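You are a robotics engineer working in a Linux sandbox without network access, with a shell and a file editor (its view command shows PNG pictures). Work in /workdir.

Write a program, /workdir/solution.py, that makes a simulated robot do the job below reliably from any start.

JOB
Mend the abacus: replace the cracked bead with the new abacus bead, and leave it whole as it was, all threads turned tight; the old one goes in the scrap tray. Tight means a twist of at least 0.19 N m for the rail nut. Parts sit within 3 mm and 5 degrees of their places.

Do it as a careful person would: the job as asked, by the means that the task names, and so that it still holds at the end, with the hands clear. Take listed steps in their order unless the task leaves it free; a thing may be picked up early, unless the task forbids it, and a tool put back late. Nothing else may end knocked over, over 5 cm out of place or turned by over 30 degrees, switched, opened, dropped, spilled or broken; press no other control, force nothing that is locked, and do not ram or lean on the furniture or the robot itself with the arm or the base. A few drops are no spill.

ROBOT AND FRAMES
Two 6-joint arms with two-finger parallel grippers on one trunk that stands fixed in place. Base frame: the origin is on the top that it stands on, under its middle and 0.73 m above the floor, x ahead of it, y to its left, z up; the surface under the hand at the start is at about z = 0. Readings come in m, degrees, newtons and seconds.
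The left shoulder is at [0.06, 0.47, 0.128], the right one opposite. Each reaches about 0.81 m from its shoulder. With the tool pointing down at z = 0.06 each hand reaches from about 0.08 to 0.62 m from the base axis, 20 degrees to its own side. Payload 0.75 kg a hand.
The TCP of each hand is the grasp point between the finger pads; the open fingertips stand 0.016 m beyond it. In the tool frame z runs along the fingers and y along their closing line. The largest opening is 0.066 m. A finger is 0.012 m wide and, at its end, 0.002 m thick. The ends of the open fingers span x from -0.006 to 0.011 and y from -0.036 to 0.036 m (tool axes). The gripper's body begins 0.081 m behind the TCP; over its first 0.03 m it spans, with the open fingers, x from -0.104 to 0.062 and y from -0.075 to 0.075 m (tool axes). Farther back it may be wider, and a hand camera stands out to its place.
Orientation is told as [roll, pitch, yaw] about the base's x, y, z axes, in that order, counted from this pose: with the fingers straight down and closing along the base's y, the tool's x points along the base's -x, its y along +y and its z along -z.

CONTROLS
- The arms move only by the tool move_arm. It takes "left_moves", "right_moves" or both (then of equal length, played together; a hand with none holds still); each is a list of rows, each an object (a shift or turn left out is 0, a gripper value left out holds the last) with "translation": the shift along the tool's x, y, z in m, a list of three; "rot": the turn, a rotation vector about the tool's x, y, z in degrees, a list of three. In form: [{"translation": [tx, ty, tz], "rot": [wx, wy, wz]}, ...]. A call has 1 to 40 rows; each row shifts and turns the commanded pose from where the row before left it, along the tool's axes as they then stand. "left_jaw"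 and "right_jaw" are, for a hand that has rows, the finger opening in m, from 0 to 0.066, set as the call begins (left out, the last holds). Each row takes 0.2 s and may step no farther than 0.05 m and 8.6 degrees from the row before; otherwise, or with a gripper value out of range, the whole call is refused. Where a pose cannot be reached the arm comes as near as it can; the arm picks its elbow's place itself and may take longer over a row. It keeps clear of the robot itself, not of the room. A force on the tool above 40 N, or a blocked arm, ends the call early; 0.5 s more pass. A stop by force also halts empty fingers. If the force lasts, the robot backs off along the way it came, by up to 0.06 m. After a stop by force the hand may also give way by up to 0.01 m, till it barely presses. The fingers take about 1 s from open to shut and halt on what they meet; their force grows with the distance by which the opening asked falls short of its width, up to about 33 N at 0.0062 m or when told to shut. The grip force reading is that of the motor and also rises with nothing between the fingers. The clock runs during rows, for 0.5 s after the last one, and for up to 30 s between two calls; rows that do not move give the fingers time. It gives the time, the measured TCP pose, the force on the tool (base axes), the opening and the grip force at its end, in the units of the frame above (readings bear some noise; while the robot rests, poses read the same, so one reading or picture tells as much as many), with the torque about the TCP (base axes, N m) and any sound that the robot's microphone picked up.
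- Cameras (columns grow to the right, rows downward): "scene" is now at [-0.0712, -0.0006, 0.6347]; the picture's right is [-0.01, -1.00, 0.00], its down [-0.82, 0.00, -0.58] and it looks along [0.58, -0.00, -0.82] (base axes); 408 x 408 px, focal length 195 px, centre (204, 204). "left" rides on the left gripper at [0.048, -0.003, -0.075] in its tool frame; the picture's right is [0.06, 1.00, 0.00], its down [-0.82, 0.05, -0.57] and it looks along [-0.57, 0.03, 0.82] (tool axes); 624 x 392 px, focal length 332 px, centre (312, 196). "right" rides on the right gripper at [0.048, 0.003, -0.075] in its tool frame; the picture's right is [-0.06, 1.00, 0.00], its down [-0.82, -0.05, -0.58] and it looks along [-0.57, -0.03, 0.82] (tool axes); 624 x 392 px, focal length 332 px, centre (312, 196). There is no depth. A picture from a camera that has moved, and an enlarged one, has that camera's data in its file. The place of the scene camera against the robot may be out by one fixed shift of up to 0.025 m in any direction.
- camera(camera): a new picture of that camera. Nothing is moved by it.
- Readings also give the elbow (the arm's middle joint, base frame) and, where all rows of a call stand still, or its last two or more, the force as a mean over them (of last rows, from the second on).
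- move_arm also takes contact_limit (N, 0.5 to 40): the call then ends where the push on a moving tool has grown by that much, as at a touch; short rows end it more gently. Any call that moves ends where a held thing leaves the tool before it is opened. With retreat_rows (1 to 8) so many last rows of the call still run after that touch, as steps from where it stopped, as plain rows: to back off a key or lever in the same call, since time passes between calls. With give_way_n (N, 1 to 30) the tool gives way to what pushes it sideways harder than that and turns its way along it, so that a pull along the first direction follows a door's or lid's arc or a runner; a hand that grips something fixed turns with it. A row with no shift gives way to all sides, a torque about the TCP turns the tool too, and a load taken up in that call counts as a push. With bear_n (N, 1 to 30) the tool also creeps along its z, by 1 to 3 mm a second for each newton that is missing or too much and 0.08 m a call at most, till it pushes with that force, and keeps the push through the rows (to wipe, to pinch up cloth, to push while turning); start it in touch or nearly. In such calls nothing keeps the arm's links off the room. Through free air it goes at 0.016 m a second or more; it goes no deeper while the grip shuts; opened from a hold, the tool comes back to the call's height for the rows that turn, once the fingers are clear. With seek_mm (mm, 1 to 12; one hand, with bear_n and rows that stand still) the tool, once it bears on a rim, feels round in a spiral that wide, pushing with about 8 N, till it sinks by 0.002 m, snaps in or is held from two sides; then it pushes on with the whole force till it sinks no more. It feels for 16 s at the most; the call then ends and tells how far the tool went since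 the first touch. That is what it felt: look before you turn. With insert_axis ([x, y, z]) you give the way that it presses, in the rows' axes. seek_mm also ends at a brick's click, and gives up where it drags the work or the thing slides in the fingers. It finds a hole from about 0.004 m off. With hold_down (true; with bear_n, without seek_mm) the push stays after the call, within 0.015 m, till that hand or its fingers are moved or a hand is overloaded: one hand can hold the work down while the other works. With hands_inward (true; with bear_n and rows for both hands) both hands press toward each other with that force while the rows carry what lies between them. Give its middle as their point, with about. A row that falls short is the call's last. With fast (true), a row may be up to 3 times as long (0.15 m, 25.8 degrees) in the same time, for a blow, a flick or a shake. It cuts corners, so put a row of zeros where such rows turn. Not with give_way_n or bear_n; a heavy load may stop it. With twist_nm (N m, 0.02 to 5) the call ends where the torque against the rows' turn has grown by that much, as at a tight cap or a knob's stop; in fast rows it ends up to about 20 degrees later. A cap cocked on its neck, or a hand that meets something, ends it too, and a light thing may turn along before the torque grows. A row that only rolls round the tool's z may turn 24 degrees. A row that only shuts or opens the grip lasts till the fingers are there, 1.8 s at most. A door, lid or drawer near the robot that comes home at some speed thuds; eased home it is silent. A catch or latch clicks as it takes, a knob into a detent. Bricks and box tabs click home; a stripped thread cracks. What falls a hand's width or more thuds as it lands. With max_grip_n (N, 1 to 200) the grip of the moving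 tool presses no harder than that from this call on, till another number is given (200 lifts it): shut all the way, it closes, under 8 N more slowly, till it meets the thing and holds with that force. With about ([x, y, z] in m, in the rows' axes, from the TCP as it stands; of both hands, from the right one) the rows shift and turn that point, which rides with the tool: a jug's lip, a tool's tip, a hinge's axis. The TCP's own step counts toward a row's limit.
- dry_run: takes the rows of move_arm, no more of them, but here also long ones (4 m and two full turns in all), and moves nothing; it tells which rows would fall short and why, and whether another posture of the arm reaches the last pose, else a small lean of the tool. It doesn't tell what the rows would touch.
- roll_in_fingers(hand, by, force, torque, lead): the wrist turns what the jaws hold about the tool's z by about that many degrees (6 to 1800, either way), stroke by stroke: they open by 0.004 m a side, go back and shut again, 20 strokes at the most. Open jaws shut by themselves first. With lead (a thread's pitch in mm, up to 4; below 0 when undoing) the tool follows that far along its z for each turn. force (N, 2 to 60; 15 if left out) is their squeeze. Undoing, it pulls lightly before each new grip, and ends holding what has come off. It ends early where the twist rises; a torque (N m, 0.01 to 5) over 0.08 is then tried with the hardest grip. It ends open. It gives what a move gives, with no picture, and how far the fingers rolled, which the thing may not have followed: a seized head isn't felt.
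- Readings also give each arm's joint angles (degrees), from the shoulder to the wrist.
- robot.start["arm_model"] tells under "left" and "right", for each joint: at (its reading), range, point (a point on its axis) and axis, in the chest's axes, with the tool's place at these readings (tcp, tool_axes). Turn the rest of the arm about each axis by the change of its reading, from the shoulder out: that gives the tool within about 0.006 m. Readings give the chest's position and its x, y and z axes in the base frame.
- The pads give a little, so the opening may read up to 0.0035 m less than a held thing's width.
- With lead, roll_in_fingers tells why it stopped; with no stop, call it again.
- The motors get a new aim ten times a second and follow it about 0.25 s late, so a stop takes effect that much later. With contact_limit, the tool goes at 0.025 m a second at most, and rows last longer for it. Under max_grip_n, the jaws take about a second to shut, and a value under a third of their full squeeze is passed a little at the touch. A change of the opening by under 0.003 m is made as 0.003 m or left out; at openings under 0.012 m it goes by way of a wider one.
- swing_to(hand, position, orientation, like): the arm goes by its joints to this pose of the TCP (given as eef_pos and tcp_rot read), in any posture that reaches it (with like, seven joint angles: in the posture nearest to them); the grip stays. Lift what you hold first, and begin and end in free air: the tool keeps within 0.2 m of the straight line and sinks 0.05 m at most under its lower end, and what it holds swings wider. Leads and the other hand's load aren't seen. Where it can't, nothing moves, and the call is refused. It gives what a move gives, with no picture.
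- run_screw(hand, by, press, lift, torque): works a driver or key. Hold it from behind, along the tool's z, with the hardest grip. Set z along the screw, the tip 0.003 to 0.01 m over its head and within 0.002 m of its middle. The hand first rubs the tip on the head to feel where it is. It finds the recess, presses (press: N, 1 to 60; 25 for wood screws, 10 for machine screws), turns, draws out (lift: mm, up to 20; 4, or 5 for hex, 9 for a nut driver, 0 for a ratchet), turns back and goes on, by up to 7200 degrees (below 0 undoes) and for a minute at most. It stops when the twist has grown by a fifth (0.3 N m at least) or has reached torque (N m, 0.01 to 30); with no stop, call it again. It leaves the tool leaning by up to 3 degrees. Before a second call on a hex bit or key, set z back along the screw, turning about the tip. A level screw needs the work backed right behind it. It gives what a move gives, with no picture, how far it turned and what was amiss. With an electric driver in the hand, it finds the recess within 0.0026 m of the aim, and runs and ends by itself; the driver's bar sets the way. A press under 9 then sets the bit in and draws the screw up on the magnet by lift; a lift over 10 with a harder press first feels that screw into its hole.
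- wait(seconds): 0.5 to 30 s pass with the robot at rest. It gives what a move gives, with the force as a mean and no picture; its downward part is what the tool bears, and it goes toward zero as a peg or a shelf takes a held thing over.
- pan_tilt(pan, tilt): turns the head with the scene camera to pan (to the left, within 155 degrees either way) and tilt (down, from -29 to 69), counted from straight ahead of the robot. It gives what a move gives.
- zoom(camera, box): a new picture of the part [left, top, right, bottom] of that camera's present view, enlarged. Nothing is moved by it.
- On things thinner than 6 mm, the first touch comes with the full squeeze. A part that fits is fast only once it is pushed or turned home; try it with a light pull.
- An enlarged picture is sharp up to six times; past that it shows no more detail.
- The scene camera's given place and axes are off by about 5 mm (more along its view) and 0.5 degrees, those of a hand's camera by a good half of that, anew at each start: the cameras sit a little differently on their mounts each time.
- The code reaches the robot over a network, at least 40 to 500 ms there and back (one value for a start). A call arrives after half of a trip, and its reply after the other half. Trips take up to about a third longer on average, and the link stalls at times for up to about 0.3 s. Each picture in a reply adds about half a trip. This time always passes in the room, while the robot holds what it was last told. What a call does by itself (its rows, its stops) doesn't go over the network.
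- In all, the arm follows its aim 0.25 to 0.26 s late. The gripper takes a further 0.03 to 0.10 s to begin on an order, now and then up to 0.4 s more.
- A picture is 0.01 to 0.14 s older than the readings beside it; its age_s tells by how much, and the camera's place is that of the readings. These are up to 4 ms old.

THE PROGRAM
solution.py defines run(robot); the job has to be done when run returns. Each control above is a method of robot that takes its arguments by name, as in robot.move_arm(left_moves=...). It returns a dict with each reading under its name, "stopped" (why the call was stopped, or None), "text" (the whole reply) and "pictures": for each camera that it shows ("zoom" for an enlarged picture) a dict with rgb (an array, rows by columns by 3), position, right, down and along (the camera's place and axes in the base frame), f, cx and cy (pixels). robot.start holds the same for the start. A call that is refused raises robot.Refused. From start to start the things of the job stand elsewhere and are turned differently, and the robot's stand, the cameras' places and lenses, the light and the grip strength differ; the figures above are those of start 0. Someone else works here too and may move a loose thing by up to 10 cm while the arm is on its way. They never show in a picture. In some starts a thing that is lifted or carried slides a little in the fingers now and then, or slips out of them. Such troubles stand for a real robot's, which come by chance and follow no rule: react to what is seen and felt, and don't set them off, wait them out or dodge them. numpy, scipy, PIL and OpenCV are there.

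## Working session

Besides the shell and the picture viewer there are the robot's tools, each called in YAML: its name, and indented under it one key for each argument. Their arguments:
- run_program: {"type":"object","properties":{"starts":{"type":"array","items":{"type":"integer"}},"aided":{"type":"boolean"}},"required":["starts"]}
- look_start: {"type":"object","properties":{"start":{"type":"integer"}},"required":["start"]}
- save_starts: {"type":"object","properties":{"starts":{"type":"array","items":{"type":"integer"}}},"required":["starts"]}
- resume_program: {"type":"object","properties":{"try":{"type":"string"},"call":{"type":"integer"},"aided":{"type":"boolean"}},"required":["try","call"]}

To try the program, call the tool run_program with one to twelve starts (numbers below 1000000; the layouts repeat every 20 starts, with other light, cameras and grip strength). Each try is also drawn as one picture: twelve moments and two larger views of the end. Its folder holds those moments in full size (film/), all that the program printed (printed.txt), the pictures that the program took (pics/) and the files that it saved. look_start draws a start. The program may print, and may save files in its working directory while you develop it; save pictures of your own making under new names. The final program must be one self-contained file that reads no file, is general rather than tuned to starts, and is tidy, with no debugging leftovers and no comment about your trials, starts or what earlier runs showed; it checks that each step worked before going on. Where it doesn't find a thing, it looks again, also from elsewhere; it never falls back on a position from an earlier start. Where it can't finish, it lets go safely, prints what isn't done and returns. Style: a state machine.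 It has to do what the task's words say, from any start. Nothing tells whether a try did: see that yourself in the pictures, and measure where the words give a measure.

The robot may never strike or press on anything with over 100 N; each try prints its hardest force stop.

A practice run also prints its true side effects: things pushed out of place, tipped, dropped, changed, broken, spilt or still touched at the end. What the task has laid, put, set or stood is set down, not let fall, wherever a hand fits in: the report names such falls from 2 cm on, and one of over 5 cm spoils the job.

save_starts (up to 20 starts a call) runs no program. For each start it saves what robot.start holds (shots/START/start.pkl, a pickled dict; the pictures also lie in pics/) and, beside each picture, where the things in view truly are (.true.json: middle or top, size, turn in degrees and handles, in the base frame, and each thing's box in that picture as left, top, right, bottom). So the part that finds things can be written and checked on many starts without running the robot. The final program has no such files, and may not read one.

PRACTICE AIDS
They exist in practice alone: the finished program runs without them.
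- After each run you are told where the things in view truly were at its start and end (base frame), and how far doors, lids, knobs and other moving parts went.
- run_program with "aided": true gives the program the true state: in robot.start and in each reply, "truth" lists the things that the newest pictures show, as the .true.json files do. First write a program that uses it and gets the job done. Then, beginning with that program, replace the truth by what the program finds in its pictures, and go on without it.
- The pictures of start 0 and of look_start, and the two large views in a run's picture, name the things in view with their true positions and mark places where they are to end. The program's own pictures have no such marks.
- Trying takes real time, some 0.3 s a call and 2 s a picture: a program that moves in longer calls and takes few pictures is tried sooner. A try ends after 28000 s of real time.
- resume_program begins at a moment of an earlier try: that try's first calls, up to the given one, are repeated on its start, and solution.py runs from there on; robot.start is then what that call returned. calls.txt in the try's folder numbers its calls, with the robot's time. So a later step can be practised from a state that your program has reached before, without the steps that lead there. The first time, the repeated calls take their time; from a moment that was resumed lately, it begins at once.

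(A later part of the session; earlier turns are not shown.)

run_program:
  starts: [0,3,4,5,6,7,8,9,12,13,14,18]
  aided: true

```text
start 0: the program ran to its end; ended at 1624 s after 972 calls; force stops 0; side effects: none; picture: runs/017_start0/film.png
truly, at the start (base frame, m): abacus bead middle [0.338, 0.168, 0.033], turned -90.0 degrees; abacus bead middle [0.338, 0.134, 0.033], turned -90.0 degrees; abacus bead middle [0.338, 0.1, 0.033], turned -90.0 degrees; abacus bead middle [0.338, 0.066, 0.033], turned -90.0 degrees; abacus bead middle [0.338, 0.032, 0.033], turned -90.0 degrees; abacus beam middle [0.338, 0.1, 0.059], turned -90.0 degrees; abacus bead middle [0.338, 0.168, 0.074], turned -90.0 degrees; abacus bead middle [0.338, 0.168, 0.091], turned -90.0 degrees; abacus bead middle [0.338, 0.168, 0.108], turned -90.0 degrees; abacus bead middle [0.338, 0.168, 0.125], turned -90.0 degrees; abacus bead middle [0.338, 0.134, 0.074], turned -90.0 degrees; abacus bead middle [0.338, 0.134, 0.091], turned -90.0 degrees; abacus bead middle [0.338, 0.134, 0.108], turned -90.0 degrees; abacus bead middle [0.338, 0.134, 0.125], turned -90.0 degrees; abacus bead middle [0.338, 0.1, 0.074], turned -90.0 degrees; abacus bead middle [0.196, -0.002, 0.009], turned 164.0 degrees
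truly, at the end (base frame, m): abacus bead middle [0.339, 0.169, 0.033], turned -88.0 degrees; abacus bead middle [0.339, 0.135, 0.033], turned -89.0 degrees; abacus bead middle [0.339, 0.101, 0.033], turned -89.0 degrees; abacus bead middle [0.339, 0.067, 0.033], turned -90.0 degrees; abacus bead middle [0.339, 0.033, 0.033], turned -91.0 degrees; abacus beam middle [0.338, 0.101, 0.059], turned -90.0 degrees; abacus bead middle [0.339, 0.168, 0.074], turned -90.0 degrees; abacus bead middle [0.339, 0.168, 0.108], turned -90.0 degrees; abacus bead middle [0.339, 0.168, 0.125], turned -90.0 degrees; abacus bead middle [0.339, 0.134, 0.074], turned -91.0 degrees; abacus bead middle [0.339, 0.134, 0.091], turned -91.0 degrees; abacus bead middle [0.339, 0.134, 0.108], turned -91.0 degrees; abacus bead middle [0.339, 0.134, 0.125], turned -91.0 degrees; abacus bead middle [0.338, 0.1, 0.074], turned -90.0 degrees; abacus bead middle [0.338, 0.1, 0.091], turned 152.0 degrees; abacus bead middle [0.338, 0.1, 0.108], turned -54.0 degrees
Not done: there were too many attempts with the far rail nut; the far rail nut is not in its place.
t 1624 stops 25

start 3: the program ran to its end; ended at 957 s after 539 calls; force stops 0; side effects: none; picture: runs/017_start3/film.png
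truly, at the start (base frame, m): abacus beam middle [0.188, 0.15, 0.059], turned -90.0 degrees; abacus bead middle [0.264, 0.007, 0.009], turned 92.0 degrees; abacus rail middle [0.188, 0.15, 0.156], turned -90.0 degrees; rail nut middle [0.188, 0.246, 0.17], turned -90.0 degrees; rail nut middle [0.188, 0.054, 0.17], turned -90.0 degrees; soroban scrap top [0.255, -0.092, 0.004], turned 166.0 degrees; leaflet middle [0.51, 0.445, 0.133], turned -84.0 degrees; abacus frame middle [0.188, 0.15, 0.091], turned -90.0 degrees; polish tin middle [0.538, -0.37, 0.013], turned -90.0 degrees
truly, at the end (base frame, m): abacus bead middle [0.187, 0.218, 0.033], turned -90.0 degrees; abacus bead middle [0.187, 0.184, 0.033], turned -90.0 degrees; abacus bead middle [0.187, 0.15, 0.033], turned -90.0 degrees; abacus bead middle [0.187, 0.116, 0.033], turned -90.0 degrees; abacus bead middle [0.188, 0.082, 0.033], turned -90.0 degrees; abacus beam middle [0.188, 0.15, 0.059], turned -90.0 degrees; abacus bead middle [0.187, 0.218, 0.074], turned -90.0 degrees; abacus bead middle [0.187, 0.218, 0.091], turned -90.0 degrees; abacus bead middle [0.187, 0.218, 0.108], turned -90.0 degrees; abacus bead middle [0.188, 0.218, 0.125], turned -90.0 degrees; abacus bead middle [0.188, 0.184, 0.074], turned -90.0 degrees; abacus bead middle [0.188, 0.184, 0.091], turned -90.0 degrees; abacus bead middle [0.188, 0.184, 0.108], turned -90.0 degrees; abacus bead middle [0.188, 0.184, 0.125], turned -90.0 degrees; abacus bead middle [0.187, 0.15, 0.074], turned -90.0 degrees; abacus bead middle [0.188, 0.15, 0.091], turned 28.0 degrees
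The abacus is mended, its nuts are tight, and the cracked bead is in the scrap tray.
t 956 stops 0

start 4: the program ran to its end; ended at 1527 s after 888 calls; force stops 0; side effects: none; picture: runs/017_start4/film.png
truly, at the start (base frame, m): abacus bead middle [0.288, 0.068, 0.033], turned -90.0 degrees; abacus bead middle [0.288, 0.034, 0.033], turned -90.0 degrees; abacus beam middle [0.288, 0.0, 0.059], turned -90.0 degrees; abacus bead middle [0.288, 0.068, 0.074], turned -90.0 degrees; abacus bead middle [0.288, 0.068, 0.091], turned -90.0 degrees; abacus bead middle [0.288, 0.068, 0.108], turned -90.0 degrees; abacus bead middle [0.288, 0.068, 0.125], turned -90.0 degrees; abacus bead middle [0.288, 0.034, 0.074], turned -90.0 degrees; abacus bead middle [0.288, 0.034, 0.091], turned -90.0 degrees; abacus bead middle [0.288, 0.034, 0.108], turned -90.0 degrees; abacus bead middle [0.288, 0.034, 0.125], turned -90.0 degrees; abacus bead middle [0.288, 0.0, 0.074], turned -90.0 degrees; abacus bead middle [0.13, -0.023, 0.009], turned -77.0 degrees; abacus bead middle [0.288, 0.0, 0.108], turned -90.0 degrees; abacus bead middle [0.288, 0.0, 0.125], turned -90.0 degrees; abacus bead middle [0.288, -0.034, 0.074], turned -90.0 degrees
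truly, at the end (base frame, m): abacus bead middle [0.288, 0.067, 0.033], turned -87.0 degrees; abacus bead middle [0.288, 0.033, 0.033], turned -88.0 degrees; abacus bead middle [0.288, -0.001, 0.033], turned -88.0 degrees; abacus bead middle [0.288, -0.035, 0.033], turned -87.0 degrees; abacus bead middle [0.289, -0.069, 0.033], turned -87.0 degrees; abacus beam middle [0.288, 0.0, 0.059], turned -90.0 degrees; abacus bead middle [0.288, 0.068, 0.074], turned -91.0 degrees; abacus bead middle [0.288, 0.067, 0.091], turned -91.0 degrees; abacus bead middle [0.288, 0.067, 0.108], turned -91.0 degrees; abacus bead middle [0.288, 0.067, 0.125], turned -91.0 degrees; abacus bead middle [0.288, 0.034, 0.074], turned -91.0 degrees; abacus bead middle [0.288, 0.034, 0.091], turned -91.0 degrees; abacus bead middle [0.288, 0.034, 0.108], turned -91.0 degrees; abacus bead middle [0.288, 0.034, 0.125], turned -91.0 degrees; abacus bead middle [0.288, 0.0, 0.074], turned -90.0 degrees; abacus bead middle [0.288, 0.0, 0.091], turned -74.0 degrees
Not done: there were too many attempts with the far rail nut; the far rail nut is not in its place.
t 1527 stops 24

start 5: the program ran to its end; ended at 140 s after 81 calls; force stops 0; side effects: none; picture: runs/017_start5/film.png
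truly, at the start (base frame, m): abacus bead middle [0.338, 0.218, 0.033], turned -90.0 degrees; abacus bead middle [0.338, 0.184, 0.033], turned -90.0 degrees; abacus bead middle [0.338, 0.15, 0.033], turned -90.0 degrees; abacus bead middle [0.338, 0.116, 0.033], turned -90.0 degrees; abacus bead middle [0.338, 0.082, 0.033], turned -90.0 degrees; abacus beam middle [0.338, 0.15, 0.059], turned -90.0 degrees; abacus bead middle [0.338, 0.218, 0.074], turned -90.0 degrees; abacus bead middle [0.338, 0.218, 0.091], turned -90.0 degrees; abacus bead middle [0.338, 0.218, 0.108], turned -90.0 degrees; abacus bead middle [0.338, 0.218, 0.125], turned -90.0 degrees; abacus bead middle [0.338, 0.184, 0.074], turned -90.0 degrees; abacus bead middle [0.338, 0.184, 0.091], turned -90.0 degrees; abacus bead middle [0.338, 0.184, 0.108], turned -90.0 degrees; abacus bead middle [0.338, 0.184, 0.125], turned -90.0 degrees; abacus bead middle [0.338, 0.15, 0.074], turned -90.0 degrees; abacus bead middle [0.248, 0.188, 0.009], turned -62.0 degrees
truly, at the end (base frame, m): abacus bead middle [0.338, 0.183, 0.033], turned -90.0 degrees; abacus bead middle [0.338, 0.149, 0.033], turned -90.0 degrees; abacus bead middle [0.338, 0.115, 0.033], turned -90.0 degrees; abacus bead middle [0.338, 0.081, 0.033], turned -90.0 degrees; abacus beam middle [0.338, 0.149, 0.059], turned -90.0 degrees; abacus bead middle [0.338, 0.217, 0.125], turned -90.0 degrees; abacus bead middle [0.338, 0.183, 0.074], turned -90.0 degrees; abacus bead middle [0.338, 0.183, 0.091], turned -90.0 degrees; abacus bead middle [0.338, 0.183, 0.125], turned -90.0 degrees; abacus bead middle [0.248, 0.188, 0.009], turned -62.0 degrees; abacus bead middle [0.338, 0.149, 0.125], turned -90.0 degrees; abacus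 bead middle [0.338, 0.115, 0.074], turned -90.0 degrees; abacus bead middle [0.338, 0.115, 0.091], turned -90.0 degrees; abacus bead middle [0.338, 0.115, 0.108], turned -90.0 degrees; abacus bead middle [0.338, 0.115, 0.125], turned -90.0 degrees; abacus bead middle [0.338, 0.081, 0.074], turned -90.0 degrees
tion.py", line 1603, in seek
    seen |= ndimage.binary_erosion(eyes.scan_hand(self.arm, self.arm.picture()), iterations=7)
                                   ~~~~~~~~~~~~~~^^^^^^^^^^^^^^^^^^^^^^^^^^^^^^
  File "solution.py", line 1196, in scan_hand
    for T in self.strays(self.top_view(arm, pic, nut.home[2] + .01), nut):
                         ~~~~~~~~~~~~~^^^^^^^^^^^^^^^^^^^^^^^^^^^^^
  File "solution.py", line 1170, in top_view
    bodies = [(self.bulk, self.belief.abacus)] * (height < RAIL_Z) + ([(arm.load.shape, arm.T @ arm.hold)] if arm.load else [])
             ~~~~~~~~~~~~~~~~~~~~~~~~~~~~~~~~~~^~~~~~~~~~~~~~~~~~~
TypeError: can't multiply sequence by non-int of type 'numpy.bool'

t 139 stops 1

start 6: the program ran to its end; ended at 885 s after 490 calls; force stops 0; side effects: none; picture: runs/017_start6/film.png
truly, at the start (base frame, m): abacus beam middle [0.238, 0.1, 0.059], turned -90.0 degrees; abacus bead middle [0.238, 0.168, 0.125], turned -90.0 degrees; abacus bead middle [0.238, 0.1, 0.125], turned -90.0 degrees; abacus bead middle [0.238, 0.066, 0.125], turned -90.0 degrees; abacus rail middle [0.238, 0.1, 0.156], turned -90.0 degrees; rail nut middle [0.238, 0.196, 0.17], turned -90.0 degrees; rail nut middle [0.238, 0.004, 0.17], turned -90.0 degrees; soroban scrap top [0.274, -0.142, 0.004], turned -155.0 degrees; abacus frame middle [0.238, 0.1, 0.091], turned -90.0 degrees; leaflet middle [0.499, 0.278, 0.133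], turned -98.0 degrees; scrap tray middle [0.274, -0.142, 0.013], turned -155.0 degrees
truly, at the end (base frame, m): abacus bead middle [0.238, 0.1, 0.033], turned -90.0 degrees; abacus bead middle [0.238, 0.066, 0.033], turned -90.0 degrees; abacus bead middle [0.237, 0.033, 0.033], turned -90.0 degrees; abacus beam middle [0.238, 0.101, 0.059], turned -90.0 degrees; abacus bead middle [0.238, 0.169, 0.125], turned -90.0 degrees; abacus bead middle [0.238, 0.134, 0.125], turned -90.0 degrees; abacus bead middle [0.238, 0.101, 0.074], turned -90.0 degrees; abacus bead middle [0.309, 0.447, 0.009], turned -91.0 degrees; abacus bead middle [0.293, 0.384, 0.009], turned -90.0 degrees; abacus bead middle [0.238, 0.067, 0.074], turned -90.0 degrees; abacus bead middle [0.238, 0.067, 0.091], turned -90.0 degrees; abacus bead middle [0.238, 0.067, 0.108], turned -90.0 degrees; abacus bead middle [0.238, 0.067, 0.125], turned -90.0 degrees; abacus bead middle [0.238, 0.033, 0.074], turned -90.0 degrees; abacus bead middle [0.238, 0.033, 0.091], turned -90.0 degrees; abacus bead middle [0.238, 0.033, 0.108], turned -90.0 degrees
Not done: there were too many attempts with the cracked bead; the new bead is not in its place; the bead is not in its place; the bead is not in its place; the rail is not in its place; the near rail nut is not in its place; the far rail nut is not in its place; the cracked bead is not in the scrap tray.
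t 885 stops 0

start 7: the program ran to its end; ended at 497 s after 279 calls; force stops 0; side effects: soroban bead21 is still touched; picture: runs/017_start7/film.png
truly, at the start (base frame, m): abacus bead middle [0.338, 0.168, 0.033], turned -90.0 degrees; abacus bead middle [0.338, 0.134, 0.033], turned -90.0 degrees; abacus bead middle [0.338, 0.1, 0.033], turned -90.0 degrees; abacus bead middle [0.338, 0.066, 0.033], turned -90.0 degrees; abacus bead middle [0.338, 0.032, 0.033], turned -90.0 degrees; abacus beam middle [0.338, 0.1, 0.059], turned -90.0 degrees; abacus bead middle [0.338, 0.168, 0.074], turned -90.0 degrees; abacus bead middle [0.338, 0.168, 0.091], turned -90.0 degrees; abacus bead middle [0.338, 0.168, 0.108], turned -90.0 degrees; abacus bead middle [0.338, 0.168, 0.125], turned -90.0 degrees; abacus bead middle [0.338, 0.134, 0.074], turned -90.0 degrees; abacus bead middle [0.338, 0.134, 0.091], turned -90.0 degrees; abacus bead middle [0.338, 0.134, 0.108], turned -90.0 degrees; abacus bead middle [0.338, 0.134, 0.125], turned -90.0 degrees; abacus bead middle [0.338, 0.1, 0.074], turned -90.0 degrees; abacus bead middle [0.434, -0.113, 0.009], turned -146.0 degrees
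truly, at the end (base frame, m): abacus bead middle [0.338, 0.1, 0.033], turned -90.0 degrees; abacus bead middle [0.338, 0.066, 0.033], turned -90.0 degrees; abacus bead middle [0.338, 0.032, 0.033], turned -90.0 degrees; abacus beam middle [0.338, 0.1, 0.059], turned -90.0 degrees; abacus bead middle [0.338, 0.168, 0.125], turned -89.0 degrees; abacus bead middle [0.338, 0.134, 0.125], turned -90.0 degrees; abacus bead middle [0.338, 0.1, 0.074], turned -91.0 degrees; abacus bead middle [0.242, -0.423, 0.313], turned -175.0 degrees; abacus bead middle [0.292, 0.383, 0.009], turned -90.0 degrees; abacus bead middle [0.132, 0.192, 0.009], turned -90.0 degrees; abacus bead middle [0.338, 0.066, 0.074], turned -90.0 degrees; abacus bead middle [0.338, 0.066, 0.091], turned -90.0 degrees; abacus bead middle [0.338, 0.066, 0.108], turned -90.0 degrees; abacus bead middle [0.338, 0.066, 0.125], turned -90.0 degrees; abacus bead middle [0.338, 0.032, 0.074], turned -90.0 degrees; abacus bead middle [0.338, 0.032, 0.091], turned -90.0 degrees
Not done: there is no free spot for the new bead; the new bead is not in its place; the bead is not in its place; the bead is not in its place; the rail is not in its place; the near rail nut is not in its place; the far rail nut is not in its place.
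t 497 stops 0

start 8: the program ran to its end; ended at 373 s after 215 calls; force stops 0; side effects: soroban cracked is still touched; picture: runs/017_start8/film.png
truly, at the start (base frame, m): abacus beam middle [0.238, 0.1, 0.059], turned -90.0 degrees; abacus bead middle [0.305, -0.063, 0.009], turned -145.0 degrees; abacus rail middle [0.238, 0.1, 0.156], turned -90.0 degrees; rail nut middle [0.238, 0.196, 0.17], turned -90.0 degrees; rail nut middle [0.238, 0.004, 0.17], turned -90.0 degrees; soroban scrap top [0.126, -0.12, 0.004], turned 146.0 degrees; abacus frame middle [0.238, 0.1, 0.091], turned -90.0 degrees; scrap tray middle [0.126, -0.12, 0.013], turned 146.0 degrees; leaflet middle [0.483, 0.392, 0.133], turned -86.0 degrees
truly, at the end (base frame, m): abacus bead middle [0.238, 0.101, 0.033], turned -90.0 degrees; abacus bead middle [0.237, 0.067, 0.033], turned -90.0 degrees; abacus bead middle [0.237, 0.033, 0.033], turned -90.0 degrees; abacus beam middle [0.238, 0.101, 0.059], turned -90.0 degrees; abacus bead middle [0.238, 0.169, 0.125], turned -90.0 degrees; abacus bead middle [0.238, 0.135, 0.125], turned -90.0 degrees; abacus bead middle [0.238, 0.101, 0.074], turned -90.0 degrees; abacus bead middle [0.305, -0.063, 0.009], turned -145.0 degrees; abacus bead middle [0.277, 0.385, 0.009], turned -90.0 degrees; abacus bead middle [0.422, 0.098, 0.009], turned -90.0 degrees; abacus bead middle [0.238, 0.067, 0.074], turned -90.0 degrees; abacus bead middle [0.238, 0.067, 0.091], turned -90.0 degrees; abacus bead middle [0.238, 0.067, 0.108], turned -90.0 degrees; abacus bead middle [0.238, 0.067, 0.125], turned -90.0 degrees; abacus bead middle [0.238, 0.033, 0.074], turned -90.0 degrees; abacus bead middle [0.238, 0.033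, 0.091], turned -90.0 degrees
Not done: there is no free spot for the cracked bead; the new bead is not in its place; the bead is not in its place; the bead is not in its place; the rail is not in its place; the near rail nut is not in its place; the far rail nut is not in its place; the cracked bead is not in the scrap tray.
t 373 stops 0

start 9: the program ran to its end; ended at 1020 s after 562 calls; force stops 0; side effects: none; picture: runs/017_start9/film.png
truly, at the start (base frame, m): abacus bead middle [0.288, 0.068, 0.033], turned -90.0 degrees; abacus bead middle [0.288, 0.034, 0.033], turned -90.0 degrees; abacus bead middle [0.288, 0.0, 0.033], turned -90.0 degrees; abacus bead middle [0.288, -0.034, 0.033], turned -90.0 degrees; abacus bead middle [0.288, -0.068, 0.033], turned -90.0 degrees; abacus beam middle [0.288, 0.0, 0.059], turned -90.0 degrees; abacus bead middle [0.288, 0.068, 0.074], turned -90.0 degrees; abacus bead middle [0.288, 0.068, 0.091], turned -90.0 degrees; abacus bead middle [0.288, 0.068, 0.108], turned -90.0 degrees; abacus bead middle [0.288, 0.068, 0.125], turned -90.0 degrees; abacus bead middle [0.288, 0.034, 0.074], turned -90.0 degrees; abacus bead middle [0.288, 0.034, 0.091], turned -90.0 degrees; abacus bead middle [0.288, 0.034, 0.108], turned -90.0 degrees; abacus bead middle [0.288, 0.034, 0.125], turned -90.0 degrees; abacus bead middle [0.288, 0.0, 0.074], turned -90.0 degrees; abacus bead middle [0.37, -0.146, 0.009], turned 126.0 degrees
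truly, at the end (base frame, m): abacus bead middle [0.288, 0.068, 0.033], turned -90.0 degrees; abacus bead middle [0.288, 0.034, 0.033], turned -90.0 degrees; abacus bead middle [0.288, -0.001, 0.033], turned -90.0 degrees; abacus bead middle [0.288, -0.035, 0.033], turned -90.0 degrees; abacus bead middle [0.288, -0.069, 0.033], turned -90.0 degrees; abacus beam middle [0.288, 0.0, 0.059], turned -90.0 degrees; abacus bead middle [0.288, 0.068, 0.074], turned -90.0 degrees; abacus bead middle [0.288, 0.068, 0.091], turned -90.0 degrees; abacus bead middle [0.288, 0.068, 0.108], turned -90.0 degrees; abacus bead middle [0.288, 0.068, 0.125], turned -90.0 degrees; abacus bead middle [0.288, 0.034, 0.074], turned -90.0 degrees; abacus bead middle [0.288, 0.034, 0.091], turned -90.0 degrees; abacus bead middle [0.288, 0.034, 0.108], turned -90.0 degrees; abacus bead middle [0.288, 0.033, 0.125], turned -90.0 degrees; abacus bead middle [0.288, 0.0, 0.074], turned -90.0 degrees; abacus bead middle [0.288, 0.0, 0.091], turned -112.0 degrees
The abacus is mended, its nuts are tight, and the cracked bead is in the scrap tray.
t 1020 stops 0

start 12: the program ran to its end; ended at 445 s after 221 calls; force stops 0; side effects: soroban cracked is still touched; picture: runs/017_start12/film.png
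truly, at the start (base frame, m): abacus beam middle [0.238, 0.05, 0.059], turned -90.0 degrees; abacus bead middle [0.238, 0.118, 0.125], turned -90.0 degrees; abacus bead middle [0.238, 0.084, 0.125], turned -90.0 degrees; abacus bead middle [0.14, -0.198, 0.009], turned -6.0 degrees; abacus bead middle [0.238, 0.05, 0.125], turned -90.0 degrees; abacus bead middle [0.238, 0.016, 0.125], turned -90.0 degrees; abacus bead middle [0.238, -0.018, 0.125], turned -90.0 degrees; abacus rail middle [0.238, 0.05, 0.156], turned -90.0 degrees; rail nut middle [0.238, 0.146, 0.17], turned -90.0 degrees; rail nut middle [0.238, -0.046, 0.17], turned -90.0 degrees; soroban scrap top [0.302, -0.162, 0.004], turned -74.0 degrees; abacus frame middle [0.238, 0.05, 0.091], turned -90.0 degrees; scrap tray middle [0.302, -0.162, 0.013], turned -74.0 degrees; leaflet middle [0.546, 0.211, 0.133], turned -87.0 degrees
truly, at the end (base frame, m): abacus bead middle [0.238, 0.118, 0.033], turned -90.0 degrees; abacus bead middle [0.238, 0.083, 0.033], turned -90.0 degrees; abacus bead middle [0.238, 0.049, 0.033], turned -90.0 degrees; abacus bead middle [0.238, 0.015, 0.033], turned -90.0 degrees; abacus bead middle [0.238, -0.019, 0.033], turned -90.0 degrees; abacus beam middle [0.238, 0.05, 0.059], turned -90.0 degrees; abacus bead middle [0.238, 0.118, 0.125], turned -90.0 degrees; abacus bead middle [0.238, 0.084, 0.074], turned -90.0 degrees; abacus bead middle [0.238, 0.084, 0.091], turned -90.0 degrees; abacus bead middle [0.238, 0.084, 0.108], turned -90.0 degrees; abacus bead middle [0.238, 0.084, 0.125], turned -90.0 degrees; abacus bead middle [0.238, 0.05, 0.074], turned -90.0 degrees; abacus bead middle [0.14, -0.198, 0.009], turned -6.0 degrees; abacus bead middle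 [0.27, 0.337, 0.009], turned -89.0 degrees; abacus bead middle [0.318, 0.274, 0.009], turned 1.0 degrees; abacus bead middle [0.238, 0.016, 0.074], turned -90.0 degrees
Not done: there is no free spot for the cracked bead; the new bead is not in its place; the bead is not in its place; the bead is not in its place; the rail is not in its place; the near rail nut is not in its place; the far rail nut is not in its place; the cracked bead is not in the scrap tray.
t 445 stops 0

start 13: the program ran to its end; ended at 1481 s after 938 calls; force stops 0; side effects: none; picture: runs/017_start13/film.png
truly, at the start (base frame, m): abacus beam middle [0.288, 0.15, 0.059], turned -90.0 degrees; abacus bead middle [0.265, -0.086, 0.009], turned -96.0 degrees; abacus bead middle [0.288, 0.116, 0.125], turned -90.0 degrees; abacus rail middle [0.288, 0.15, 0.156], turned -90.0 degrees; rail nut middle [0.288, 0.246, 0.17], turned -90.0 degrees; rail nut middle [0.288, 0.054, 0.17], turned -90.0 degrees; soroban scrap top [0.367, -0.186, 0.004], turned -96.0 degrees; abacus frame middle [0.288, 0.15, 0.091], turned -90.0 degrees; leaflet middle [0.487, 0.451, 0.133], turned -80.0 degrees; scrap tray middle [0.367, -0.186, 0.013], turned -96.0 degrees
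truly, at the end (base frame, m): abacus bead middle [0.288, 0.218, 0.037], turned -89.0 degrees; abacus bead middle [0.288, 0.184, 0.036], turned -88.0 degrees; abacus bead middle [0.288, 0.15, 0.035], turned -89.0 degrees; abacus bead middle [0.288, 0.116, 0.034], turned -89.0 degrees; abacus bead middle [0.288, 0.082, 0.034], turned -89.0 degrees; abacus beam middle [0.288, 0.149, 0.062], turned -90.0 degrees; abacus bead middle [0.289, 0.217, 0.078], turned -90.0 degrees; abacus bead middle [0.289, 0.217, 0.095], turned -90.0 degrees; abacus bead middle [0.29, 0.216, 0.129], turned -90.0 degrees; abacus bead middle [0.289, 0.182, 0.077], turned -91.0 degrees; abacus bead middle [0.289, 0.182, 0.094], turned -91.0 degrees; abacus bead middle [0.289, 0.182, 0.111], turned -91.0 degrees; abacus bead middle [0.29, 0.181, 0.128], turned -91.0 degrees; abacus bead middle [0.288, 0.149, 0.076], turned -90.0 degrees; abacus bead middle [0.289, 0.149, 0.093], turned -125.0 degrees; abacus bead middle [0.289, 0.149, 0.11], turned -67.0 degrees
Not done: there were too many attempts with the far rail nut; the far rail nut is not in its place.
t 1481 stops 25

start 14: the program ran to its end; ended at 896 s after 527 calls; force stops 0; side effects: none; picture: runs/017_start14/film.png
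truly, at the start (base frame, m): abacus beam middle [0.188, 0.1, 0.059], turned -90.0 degrees; abacus bead middle [0.188, 0.168, 0.074], turned -90.0 degrees; abacus bead middle [0.188, 0.168, 0.091], turned -90.0 degrees; abacus bead middle [0.188, 0.168, 0.108], turned -90.0 degrees; abacus bead middle [0.188, 0.168, 0.125], turned -90.0 degrees; abacus bead middle [0.188, 0.134, 0.108], turned -90.0 degrees; abacus bead middle [0.188, 0.134, 0.125], turned -90.0 degrees; abacus bead middle [0.099, -0.097, 0.009], turned 170.0 degrees; abacus bead middle [0.188, 0.1, 0.108], turned -90.0 degrees; abacus bead middle [0.188, 0.1, 0.125], turned -90.0 degrees; abacus bead middle [0.188, 0.066, 0.108], turned -90.0 degrees; abacus bead middle [0.188, 0.066, 0.125], turned -90.0 degrees; abacus bead middle [0.188, 0.032, 0.125], turned -90.0 degrees; abacus rail middle [0.188, 0.1, 0.156], turned -90.0 degrees; rail nut middle [0.188, 0.196, 0.17], turned -90.0 degrees; rail nut middle [0.188, 0.004, 0.17], turned -90.0 degrees
truly, at the end (base frame, m): abacus bead middle [0.188, 0.168, 0.033], turned -90.0 degrees; abacus bead middle [0.188, 0.134, 0.033], turned -90.0 degrees; abacus bead middle [0.188, 0.1, 0.033], turned -90.0 degrees; abacus bead middle [0.188, 0.066, 0.033], turned -90.0 degrees; abacus bead middle [0.188, 0.032, 0.033], turned -90.0 degrees; abacus beam middle [0.188, 0.1, 0.059], turned -90.0 degrees; abacus bead middle [0.188, 0.168, 0.074], turned -90.0 degrees; abacus bead middle [0.188, 0.168, 0.091], turned -90.0 degrees; abacus bead middle [0.188, 0.168, 0.108], turned -90.0 degrees; abacus bead middle [0.188, 0.168, 0.125], turned -90.0 degrees; abacus bead middle [0.188, 0.134, 0.074], turned -90.0 degrees; abacus bead middle [0.188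, 0.134, 0.091], turned -90.0 degrees; abacus bead middle [0.188, 0.134, 0.108], turned -90.0 degrees; abacus bead middle [0.188, 0.134, 0.125], turned -90.0 degrees; abacus bead middle [0.188, 0.1, 0.074], turned -90.0 degrees; abacus bead middle [0.188, 0.1, 0.091], turned 97.0 degrees
The abacus is mended, its nuts are tight, and the cracked bead is in the scrap tray.
t 896 stops 0

start 18: the program ran to its end; ended at 856 s after 490 calls; force stops 0; side effects: none; picture: runs/017_start18/film.png
truly, at the start (base frame, m): abacus beam middle [0.288, 0.15, 0.059], turned -90.0 degrees; abacus bead middle [0.288, 0.218, 0.108], turned -90.0 degrees; abacus bead middle [0.288, 0.218, 0.125], turned -90.0 degrees; abacus bead middle [0.288, 0.184, 0.125], turned -90.0 degrees; abacus bead middle [0.288, 0.15, 0.074], turned -90.0 degrees; abacus bead middle [0.444, 0.142, 0.009], turned -141.0 degrees; abacus bead middle [0.288, 0.15, 0.125], turned -90.0 degrees; abacus bead middle [0.288, 0.116, 0.074], turned -90.0 degrees; abacus bead middle [0.288, 0.116, 0.091], turned -90.0 degrees; abacus bead middle [0.288, 0.116, 0.108], turned -90.0 degrees; abacus bead middle [0.288, 0.116, 0.125], turned -90.0 degrees; abacus bead middle [0.288, 0.082, 0.074], turned -90.0 degrees; abacus bead middle [0.288, 0.082, 0.091], turned -90.0 degrees; abacus bead middle [0.288, 0.082, 0.108], turned -90.0 degrees; abacus bead middle [0.288, 0.082, 0.125], turned -90.0 degrees; abacus rail middle [0.288, 0.15, 0.156], turned -90.0 degrees
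truly, at the end (base frame, m): abacus bead middle [0.288, 0.116, 0.033], turned -90.0 degrees; abacus bead middle [0.288, 0.082, 0.033], turned -90.0 degrees; abacus beam middle [0.288, 0.15, 0.059], turned -90.0 degrees; abacus bead middle [0.288, 0.218, 0.091], turned -90.0 degrees; abacus bead middle [0.288, 0.218, 0.108], turned -90.0 degrees; abacus bead middle [0.288, 0.218, 0.125], turned -90.0 degrees; abacus bead middle [0.288, 0.184, 0.091], turned -90.0 degrees; abacus bead middle [0.288, 0.184, 0.108], turned -90.0 degrees; abacus bead middle [0.288, 0.184, 0.125], turned -90.0 degrees; abacus bead middle [0.288, 0.15, 0.074], turned -90.0 degrees; abacus bead middle [0.444, 0.142, 0.009], turned -141.0 degrees; abacus bead middle [0.159, 0.076, 0.009], turned -89.0 degrees; abacus bead middle [0.159, 0.14, 0.009], turned -89.0 degrees; abacus bead middle [0.288, 0.116, 0.074], turned -90.0 degrees; abacus bead middle [0.288, 0.116, 0.091], turned -90.0 degrees; abacus bead middle [0.288, 0.116, 0.108], turned -90.0 degrees
Not done: there were too many attempts with the cracked bead; the new bead is not in its place; the bead is not in its place; the bead is not in its place; the rail is not in its place; the near rail nut is not in its place; the far rail nut is not in its place; the cracked bead is not in the scrap tray.
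t 856 stops 0
```

```bash
cd /workdir && cat > st.sh <<'E'
#!/bin/sh
# ./st.sh run [from] : compact state sequence
grep -E "^ *[0-9.]+ ([A-Z_]+ |   STOP)" runs/$1/log.txt | awk -v f=${2:-0} '$1>=f' | sed -E 's/ rail nut/N/; s/ left/ L/; s/ right/ R/; s/^ *([0-9]+)\.[0-9] +/\1 /' | cut -c1-70 | awk '{k=$0; sub(/^[0-9]+ /,"",k); if(k==p){n++}else{if(n)printf "(x%d) ",n+1; n=0; printf "| %s ",$0}; p=k} END{if(n)printf "(x%d)",n+1; print ""}'
E
chmod +x st.sh; ./st.sh 017_start0 | cut -c1-2300; echo; ./st.sh 017_start4 700 | cut -c1-900; echo; ./st.sh 017_start13 700 | cut -c1-900
```

```text
| 0 SURVEY   | 10 INSPECT   | 26 SEARCH new bead L | 30 UNSCREW nearN L | 132 LIFT_NUT nearN L | 137 SET_DOWN nearN L | 146 UNSCREW farN L | 268 LIFT_NUT farN L | 272 SET_DOWN farN L | 283 TAKE_OFF rail L | 300 SET_DOWN rail L | 310 TAKE_OFF bead L | 326 SET_DOWN bead L | 337 TAKE_OFF bead L | 355 SET_DOWN bead L | 366 TAKE_OFF cracked bead L | 384 SCRAP cracked bead L | 384 SET_DOWN cracked bead L | 394 PICK_UP cracked bead L | 417 SCRAP cracked bead R (x4) | 462 PICK_UP new bead R | 480 PUT_ON new bead L | 497 PICK_UP bead L | 509 PUT_ON bead L | 528 PICK_UP bead L | 540 PUT_ON bead L | 558 PICK_UP rail L | 570 PUT_ON rail L (x2) | 611 PICK_UP nearN L | 624 PUT_ON nearN L | 641 SCREW_ON nearN L | 718 TIGHTEN nearN L | 780 STOP the twist at the wrist rose to the torque asked for w 0.0661 | 787 PICK_UP farN L | 801 PUT_ON farN L | 818 SCREW_ON farN L | 932 TIGHTEN farN L | 959 STOP the grip shut on nothing w 0.0 | 965 SCREW_ON farN L | 981 STOP stopped in row 8 (left hand): the held thing L the tool; the  | 981 RECOVER farN L | 987 SCREW_ON farN L | 1003 STOP stopped in row 9 (left hand): the held thing L the tool; the | 1003 RECOVER farN L | 1009 SCREW_ON farN L | 1028 STOP stopped in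 row 9 (left hand): the held thing L the tool; the | 1028 RECOVER farN L | 1034 SCREW_ON farN L | 1051 STOP stopped in row 12 (left hand): the held thing L the tool; th | 1051 RECOVER farN L | 1058 SCREW_ON farN L | 1085 STOP stopped in row 12 (left hand): the held thing L the tool; th | 1085 RECOVER farN L | 1091 SCREW_ON farN L | 1110 STOP stopped in row 12 (left hand): the held thing L the tool; th | 1110 RECOVER farN L | 1116 SCREW_ON farN L | 1130 STOP stopped in row 5 (left hand): the held thing L the tool; the | 1130 RECOVER farN L | 1136 SCREW_ON farN L | 1154 STOP stopped in row 6 (left hand): the held thing L the tool; the | 1154 RECOVER farN L | 1160 SCREW_ON farN L | 1191 STOP stopped in row 9 (left hand): the held thing L the tool; the | 1191 RECOVER farN L | 1197 SCREW_ON farN L | 1216 STOP stopped in row 11 (left hand): the held thing L the tool; th | 1216 RECOVER farN L | 1222 SCREW_ON farN L | 1237 STOP stopped in row 9 (left hand): the held thing L the tool; the | 1237 RECOVER farN L | 1243 SCREW_ON farN L | 1262 STOP stopped in row 9 (left hand): the held thing

| 715 STOP the twist at the wrist rose to the torque asked for w 0.0359 | 722 PICK_UP farN R | 740 PUT_ON farN L | 758 SCREW_ON farN L | 849 TIGHTEN farN L | 869 STOP it turns too hard, or the strokes slip, at about 0.15 N m w 0 | 874 SCREW_ON farN L | 901 STOP stopped in row 9 (left hand): the held thing L the tool; the  | 901 RECOVER farN L | 907 SCREW_ON farN L | 926 STOP stopped in row 9 (left hand): the held thing L the tool; the  | 926 RECOVER farN L | 932 SCREW_ON farN L | 948 STOP stopped in row 10 (left hand): the held thing L the tool; the | 948 RECOVER farN L | 954 SCREW_ON farN L | 969 STOP stopped in row 9 (left hand): the held thing L the tool; the  | 969 RECOVER farN L | 976 SCREW_ON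 farN L | 995 STOP stopped in row 9 (left hand): the held thing L the tool; the  | 995 RECOVER farN L | 1001 SCREW_ON farN L | 1018 STOP stopped in row 9 (left hand): the held thing L the tool;

| 703 TIGHTEN nearN L | 736 STOP the twist at the wrist rose to the torque asked for w 0.0378 | 743 PICK_UP farN L | 757 PUT_ON farN L | 772 SCREW_ON farN L | 866 TIGHTEN farN L | 911 STOP the grip shut on nothing w 0.0 | 916 SCREW_ON farN L | 930 STOP stopped in row 12 (left hand): the held thing L the tool; the | 930 RECOVER farN L | 936 SCREW_ON farN L | 951 STOP stopped in row 9 (left hand): the held thing L the tool; the  | 951 RECOVER farN L | 957 SCREW_ON farN L | 974 STOP stopped in row 9 (left hand): the held thing L the tool; the  | 974 RECOVER farN L | 980 SCREW_ON farN L | 995 STOP stopped in row 5 (left hand): the held thing L the tool; the  | 995 RECOVER farN L | 1001 SCREW_ON farN L | 1019 STOP stopped in row 12 (left hand): the held thing L the tool; th | 1019 RECOVER farN L | 1025 SCREW_ON farN L | 1041 STOP stopped in row 5 (left hand): the held thing L the tool; the | 
```

```bash
cd /workdir && lg(){ awk -v a=$2 -v b=$3 '$1>=a && $1<=b' runs/$1/log.txt | grep -v "  fit \|  like " | cut -c1-${4:-170}; }; lg 017_start0 900 990 260; grep -n "roll_in" runs/017_start*/calls.txt | cut -c1-250
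```

```text
 900.9     settle False 3.4s [-0.48  0.13  1.6 ] -> [ 0.07 -0.16  5.63] [ 0.24 -0.92  0.69]
 902.7     shut (9,) w 0.0235 z 178.7
 905.8     roll z 181.3 J6 -118
 906.8     sight True [339.09 103.6 ] 270.20
 906.8     stud True [-0.23 -0.94  0.98]
 908.7     line [339.   9. 186.] miss [ 1.17 -1.06 -4.77] [ 0.15  0.13 -0.01]
 911.9     roll z 190.4 J6 156
 913.6     settle True 1.7s [-0.98 -0.61 -5.89] -> [0.1  0.3  0.07] [ 0.49 -0.82  0.82]
 915.3     shut (9,) w 0.0235 z 184.2
 918.5     roll z 184.6 J6 -119
 919.5     sight True [338.97 103.59] 270.11
 919.5     stud True [-0.23 -0.91  0.31]
 923.3     roll z 186.1 J6 156
 927.1     settle False 3.8s [ 0.65 -0.65 -1.6 ] -> [-0.59  1.44 -0.64] [ 1.04 -0.84  0.76]
 928.8     shut (9,) w 0.0235 z 187.1
 931.9     roll z 189.0 J6 -118
 932.9     sight True [339.22 103.55] 270.09
 932.9     stud True [-0.23 -0.83 -0.49]
 932.9 TIGHTEN far rail nut left
 935.9     roll z 189.1 J6 18
 936.7     settle True 0.8s [-1.42  0.6  -4.58] -> [ 0.73 -0.03  0.12] [ 0.83 -1.3   0.75]
 959.5    STOP the grip shut on nothing w 0.0
 959.5     wring False 122.0 2 z 180.9
 960.7     line [349.  -7. 203.] miss [ 1.55 -0.1   4.64] [-0.53 -0.11  0.  ]
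 961.6     set_aim [0. 0. 0. 0. 0. 0.]
 965.0    travel left [339.   8. 206.] yaw -180 lean 5 top 215 miss [ 0.02 -0.78 -5.7 ]
 965.0     sight True [339.46 103.62] 270.14
 965.0     stud True [-0.17 -0.78 -0.71]
 965.0 SCREW_ON far rail nut left
 967.7    travel left [340.   8. 206.] yaw -180 lean 4 top 215 miss [-0.09 -0.97  5.65]
 967.7     sight True [339.5  103.86] 270.11
 967.7     stud True [-0.31 -0.96 -0.97]
 967.7     settle True 0.0s [-1.59 -0.69  5.81] -> [-1.59 -0.69  5.81] [-0.86 -0.13  0.33]
 970.0     line [339.   8. 184.] miss [ 1.99 -0.62  3.42] [-0.51 -0.78 -0.06]
 970.0     sight True [339.42 103.63] 270.10
 970.0     stud True [-0.27 -1.07 -0.86]
 972.0     line [337.   9. 186.] miss [-0.6   2.4   1.34] [0.43 0.14 0.04]
 975.1     roll z 189.5 J6 157
 976.9     settle False 1.8s [ 0.25  2.7  -5.  ] -> [-0.72 -0.96 -4.93] [ 0.17  0.22 -0.11]
 978.5     shut (9,) w 0.0249 z 189.0
 981.4    STOP stopped in row 8 (left hand): the held thing left the tool; the commanded pose is now the measured one w 0.0
 981.4 RECOVER far rail nut left
 986.6     line [308.   8. 221.] miss [ 1.31  0.2  -5.42] [ 0.73  0.51 -0.03]
 987.5     set_aim [0.   0.   0.   0.   0.39 0.  ]
 987.5 SCREW_ON far rail nut left
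runs/017_start0/calls.txt:459:459 780.5 s roll_in_fingers
runs/017_start0/calls.txt:561:561 959.5 s roll_in_fingers
runs/017_start13/calls.txt:468:468 736.4 s roll_in_fingers
runs/017_start13/calls.txt:562:562 911.5 s roll_in_fingers
runs/017_start14/calls.txt:430:430 734.9 s roll_in_fingers
runs/017_start14/calls.txt:520:520 883.5 s roll_in_fingers
runs/017_start3/calls.txt:444:444 747.3 s roll_in_fingers
runs/017_start3/calls.txt:532:532 941.5 s roll_in_fingers
runs/017_start4/calls.txt:413:413 715.5 s roll_in_fingers
runs/017_start4/calls.txt:493:493 869.6 s roll_in_fingers
runs/017_start4/calls.txt:638:638 1124.4 s roll_in_fingers
runs/017_start9/calls.txt:474:474 826.2 s roll_in_fingers
runs/017_start9/calls.txt:554:554 999.4 s roll_in_fingers
```

```bash
cd /workdir && grep -h -B1 "wring" runs/017_start*/log.txt | grep -v "^--" | cut -c1-140; grep -A12 "TIGHTEN far" runs/017_start4/log.txt | grep -v "  fit \|  like " | cut -c1-160; grep -A22 "TIGHTEN far" runs/017_start13/log.txt | grep -v "  fit \|  like " | cut -c1-160
```

```text
 780.5    STOP the twist at the wrist rose to the torque asked for w 0.0661
 780.5     wring True 181.0 5 z 192.9
 959.5    STOP the grip shut on nothing w 0.0
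 959.5     wring False 122.0 2 z 180.9
 736.4    STOP the twist at the wrist rose to the torque asked for w 0.0378
 736.4     wring True 212.0 4 z 182.5
 911.5    STOP the grip shut on nothing w 0.0
 911.5     wring False 103.0 3 z 178.9
 734.9    STOP the twist at the wrist rose to the torque asked for w 0.0365
 734.9     wring True 128.0 4 z 182.9
 883.5    STOP the twist at the wrist rose to the torque asked for w 0.0387
 883.5     wring True 156.0 3 z 183.4
 747.3    STOP the twist at the wrist rose to the torque asked for w 0.0389
 747.3     wring True 62.0 2 z 185.1
 941.5    STOP the twist at the wrist rose to the torque asked for w 0.0658
 941.5     wring True 283.0 4 z 181.9
 715.5    STOP the twist at the wrist rose to the torque asked for w 0.0359
 715.5     wring True 49.0 2 z 184.8
 869.6    STOP it turns too hard, or the strokes slip, at about 0.15 N m w 0.037
 869.6     wring False 84.0 3 z 188.1
1124.4    STOP it turns too hard, or the strokes slip, at about 0.21 N m w 0.0583
1124.4     wring False 84.0 3 z 186.0
 826.2    STOP the twist at the wrist rose to the torque asked for w 0.066
 826.2     wring True 43.0 2 z 181.2
 999.4    STOP the twist at the wrist rose to the torque asked for w 0.0367
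 999.4     wring True 278.0 4 z 181.7
 849.9 TIGHTEN far rail nut left
 852.9     roll z 185.2 J6 16
 852.9     settle True 0.0s [ 0.01  0.34 -0.73] -> [ 0.01  0.34 -0.73] [0.2  0.59 1.34]
 869.6    STOP it turns too hard, or the strokes slip, at about 0.15 N m w 0.037
 869.6     wring False 84.0 3 z 188.1
 870.9     line [298. 108. 210.] miss [-0.17 -0.77 -0.96] [-0.27  0.02  0.64]
 871.8     set_aim [0. 0. 0. 0. 0. 0.]
 874.3    travel left [286.  99. 206.] yaw 180 lean 0 top 210 miss [ 0.5  -0.12  0.55]
 874.3     sight True [286.22   2.53] 89.73
--
1097.2 TIGHTEN far rail nut left
1100.3     roll z 186.4 J6 16
1101.2     settle True 0.9s [-0.7  -1.22 -1.86] -> [ 0.13  0.41 -0.11] [ 0.21 -0.93  0.45]
1124.4    STOP it turns too hard, or the strokes slip, at about 0.21 N m w 0.0583
1124.4     wring False 84.0 3 z 186.0
1125.7     line [300. 108. 208.] miss [-0.74  1.25  0.71] [ 0.32  0.23 -0.03]
1126.6     set_aim [0. 0. 0. 0. 0. 0.]
1128.6    travel left [286.  98. 206.] yaw 180 lean 0 top 208 miss [ 0.65 -0.6   1.07]
1128.6     sight True [286.26   2.11] 89.90
 866.2 TIGHTEN far rail nut left
 868.9     roll z 187.6 J6 16
 873.8     settle False 4.9s [ 0.06  0.52 -3.07] -> [-0.52 -1.2  -0.36] [-0.95  0.52  0.36]
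 911.5    STOP the grip shut on nothing w 0.0
 911.5     wring False 103.0 3 z 178.9
 912.8     line [313.  65. 201.] miss [-0.05  1.23  0.85] [ 0.01 -0.13  0.04]
 913.6     set_aim [0. 0. 0. 0. 0. 0.]
 916.9    travel left [299.  51. 206.] yaw -180 lean 0 top 215 miss [0.15 0.32 0.68]
 916.9     sight True [299.78 146.37] 270.37
 916.9     stud True [-0.46 -1.15 -1.3 ]
 916.9 SCREW_ON far rail nut left
 919.3    travel left [300.  50. 206.] yaw -180 lean 0 top 215 miss [-0.75  0.41  0.86]
 919.3     sight True [299.84 146.31] 270.38
 919.3     stud True [-0.52 -1.12 -1.1 ]
 919.3     settle True 0.0s [-1.01  1.21  2.05] -> [-1.01  1.21  2.05] [-0.23  0.19  0.13]
 921.1     line [299.  51. 184.] miss [-1.57  0.84 -1.43] [-0.02  0.07 -0.05]
```

```bash
cd /workdir; grep -n -A22 "def tighten" old/src_ctx3/g_job.py | cut -c1-170; grep -h -i "twist\|slip\|torq\|break" runs/012_start*/log.txt runs/011_start*/log.txt | cut -c1-200 | head -40
```

```text
458:    def tighten(self):
459-        arm, nut = self.arm, self.part
460-        arm.grip(NUT_JAW)
461-        lag = arm.aim - arm.q
462-        reply = arm.read(self.robot.roll_in_fingers(hand=arm.hand, by=900, force=20, torque=TIGHT, lead=1))
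463-        print(reply['text'].split('time_s')[0], reply['stopped'])
464-        arm.aim = arm.q + lag
465-        arm.line(raised(arm.T, .03), jaw=NUT_JAW, free=False)
466-        arm.set_aim()
467-        self.belief.jolt()
468-        nut.where, nut.rise = 'abacus', 0
469-        return self.choose
470-
471-    # ------------------------------------------------------------ states: trouble and the end
472-    def recover(self):
473-        """After a stop: see whether the load is still there, and back off upward."""
474-        for arm in self.arms:
475-            arm.read(self.robot.wait(seconds=.5))
476-        arm = self.arm
477-        if arm:
478-            if arm.load and not arm.grips(arm.load):
479-                self.let_go('lost')
480-            elif not arm.load and self.part:
 516.5    STOP the twist at the wrist rose to the torque asked for w 0.036
 516.5 ROLL 13s [ 0.49  0.   -0.69] [ -0.21   0.24 -26.1 ] the twist at the wrist rose to the torque asked for fingers rolled: 8.0 strokes: 2 stopped: the twist at the wrist rose to the torque asked f
 570.8    STOP the twist at the wrist rose to the torque asked for w 0.0362
 570.8 ROLL 14s [1.9  0.79 0.24] [ 0.05  0.18 16.96] the twist at the wrist rose to the torque asked for fingers rolled: 30.0 strokes: 2 stopped: the twist at the wrist rose to the torque asked for ['
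1427.5    STOP the twist at the wrist rose to the torque asked for w 0.066
1029.5    STOP the twist at the wrist rose to the torque asked for w 0.0656
 839.0    STOP the twist at the wrist rose to the torque asked for w 0.066
1016.5    STOP the twist at the wrist rose to the torque asked for w 0.0387
```

```bash
cd /workdir && sed -n '/def run/,$p' src/x_insert.py | cut -c1-190 | head -90; grep -l "ROLL" runs/*/log.txt; grep -h -A3 " ROLL" runs/012_start*/log.txt runs/010_*/log.txt runs/008_*/log.txt 2>/dev/null | cut -c1-330 | head -40
```

```text
def run(robot):
    _D['log'] = open('log.txt', 'w'); _D['job'] = job = Trial(robot)
    try: job.run()
    except Exception: LOG(traceback.format_exc()); print(traceback.format_exc()[-700:])
    finally: _save()
    print('t %.0f stops %d' % (_D['t'], job.stops))
runs/012_start14/log.txt
runs/012_start4/log.txt
 516.5 ROLL 13s [ 0.49  0.   -0.69] [ -0.21   0.24 -26.1 ] the twist at the wrist rose to the torque asked for fingers rolled: 8.0 strokes: 2 stopped: the twist at the wrist rose to the torque asked for ['stopped', 'text', 'time_s', 'left_eef_pos', 'left_tcp_rot', 'left_force', 'left_mean force', 'left_moment', 'left_width', 'le
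 517.6     line [187. 196. 203.] miss [ 0.64  0.29 -1.97] [ 0.03 -0.08 -0.08]
 518.4     set_aim [0. 0. 0. 0. 0. 0.]
 519.6     line [187. 197. 184.] miss [-0.22  0.09 -1.29] [ 0.09 -0.06  0.08]
--
 570.8 ROLL 14s [1.9  0.79 0.24] [ 0.05  0.18 16.96] the twist at the wrist rose to the torque asked for fingers rolled: 30.0 strokes: 2 stopped: the twist at the wrist rose to the torque asked for ['stopped', 'text', 'time_s', 'left_eef_pos', 'left_tcp_rot', 'left_force', 'left_mean force', 'left_moment', 'left_width', 'left_gr
 571.9     line [287. 100. 204.] miss [-0.28  1.53 -1.67] [ 0.22  0.02 -0.11]
 572.8     set_aim [0.   0.   0.   0.   0.03 0.  ]
 574.1     line [286.  99. 184.] miss [-0.62 -0.82 -0.4 ] [-0.03  0.22 -0.15]
```

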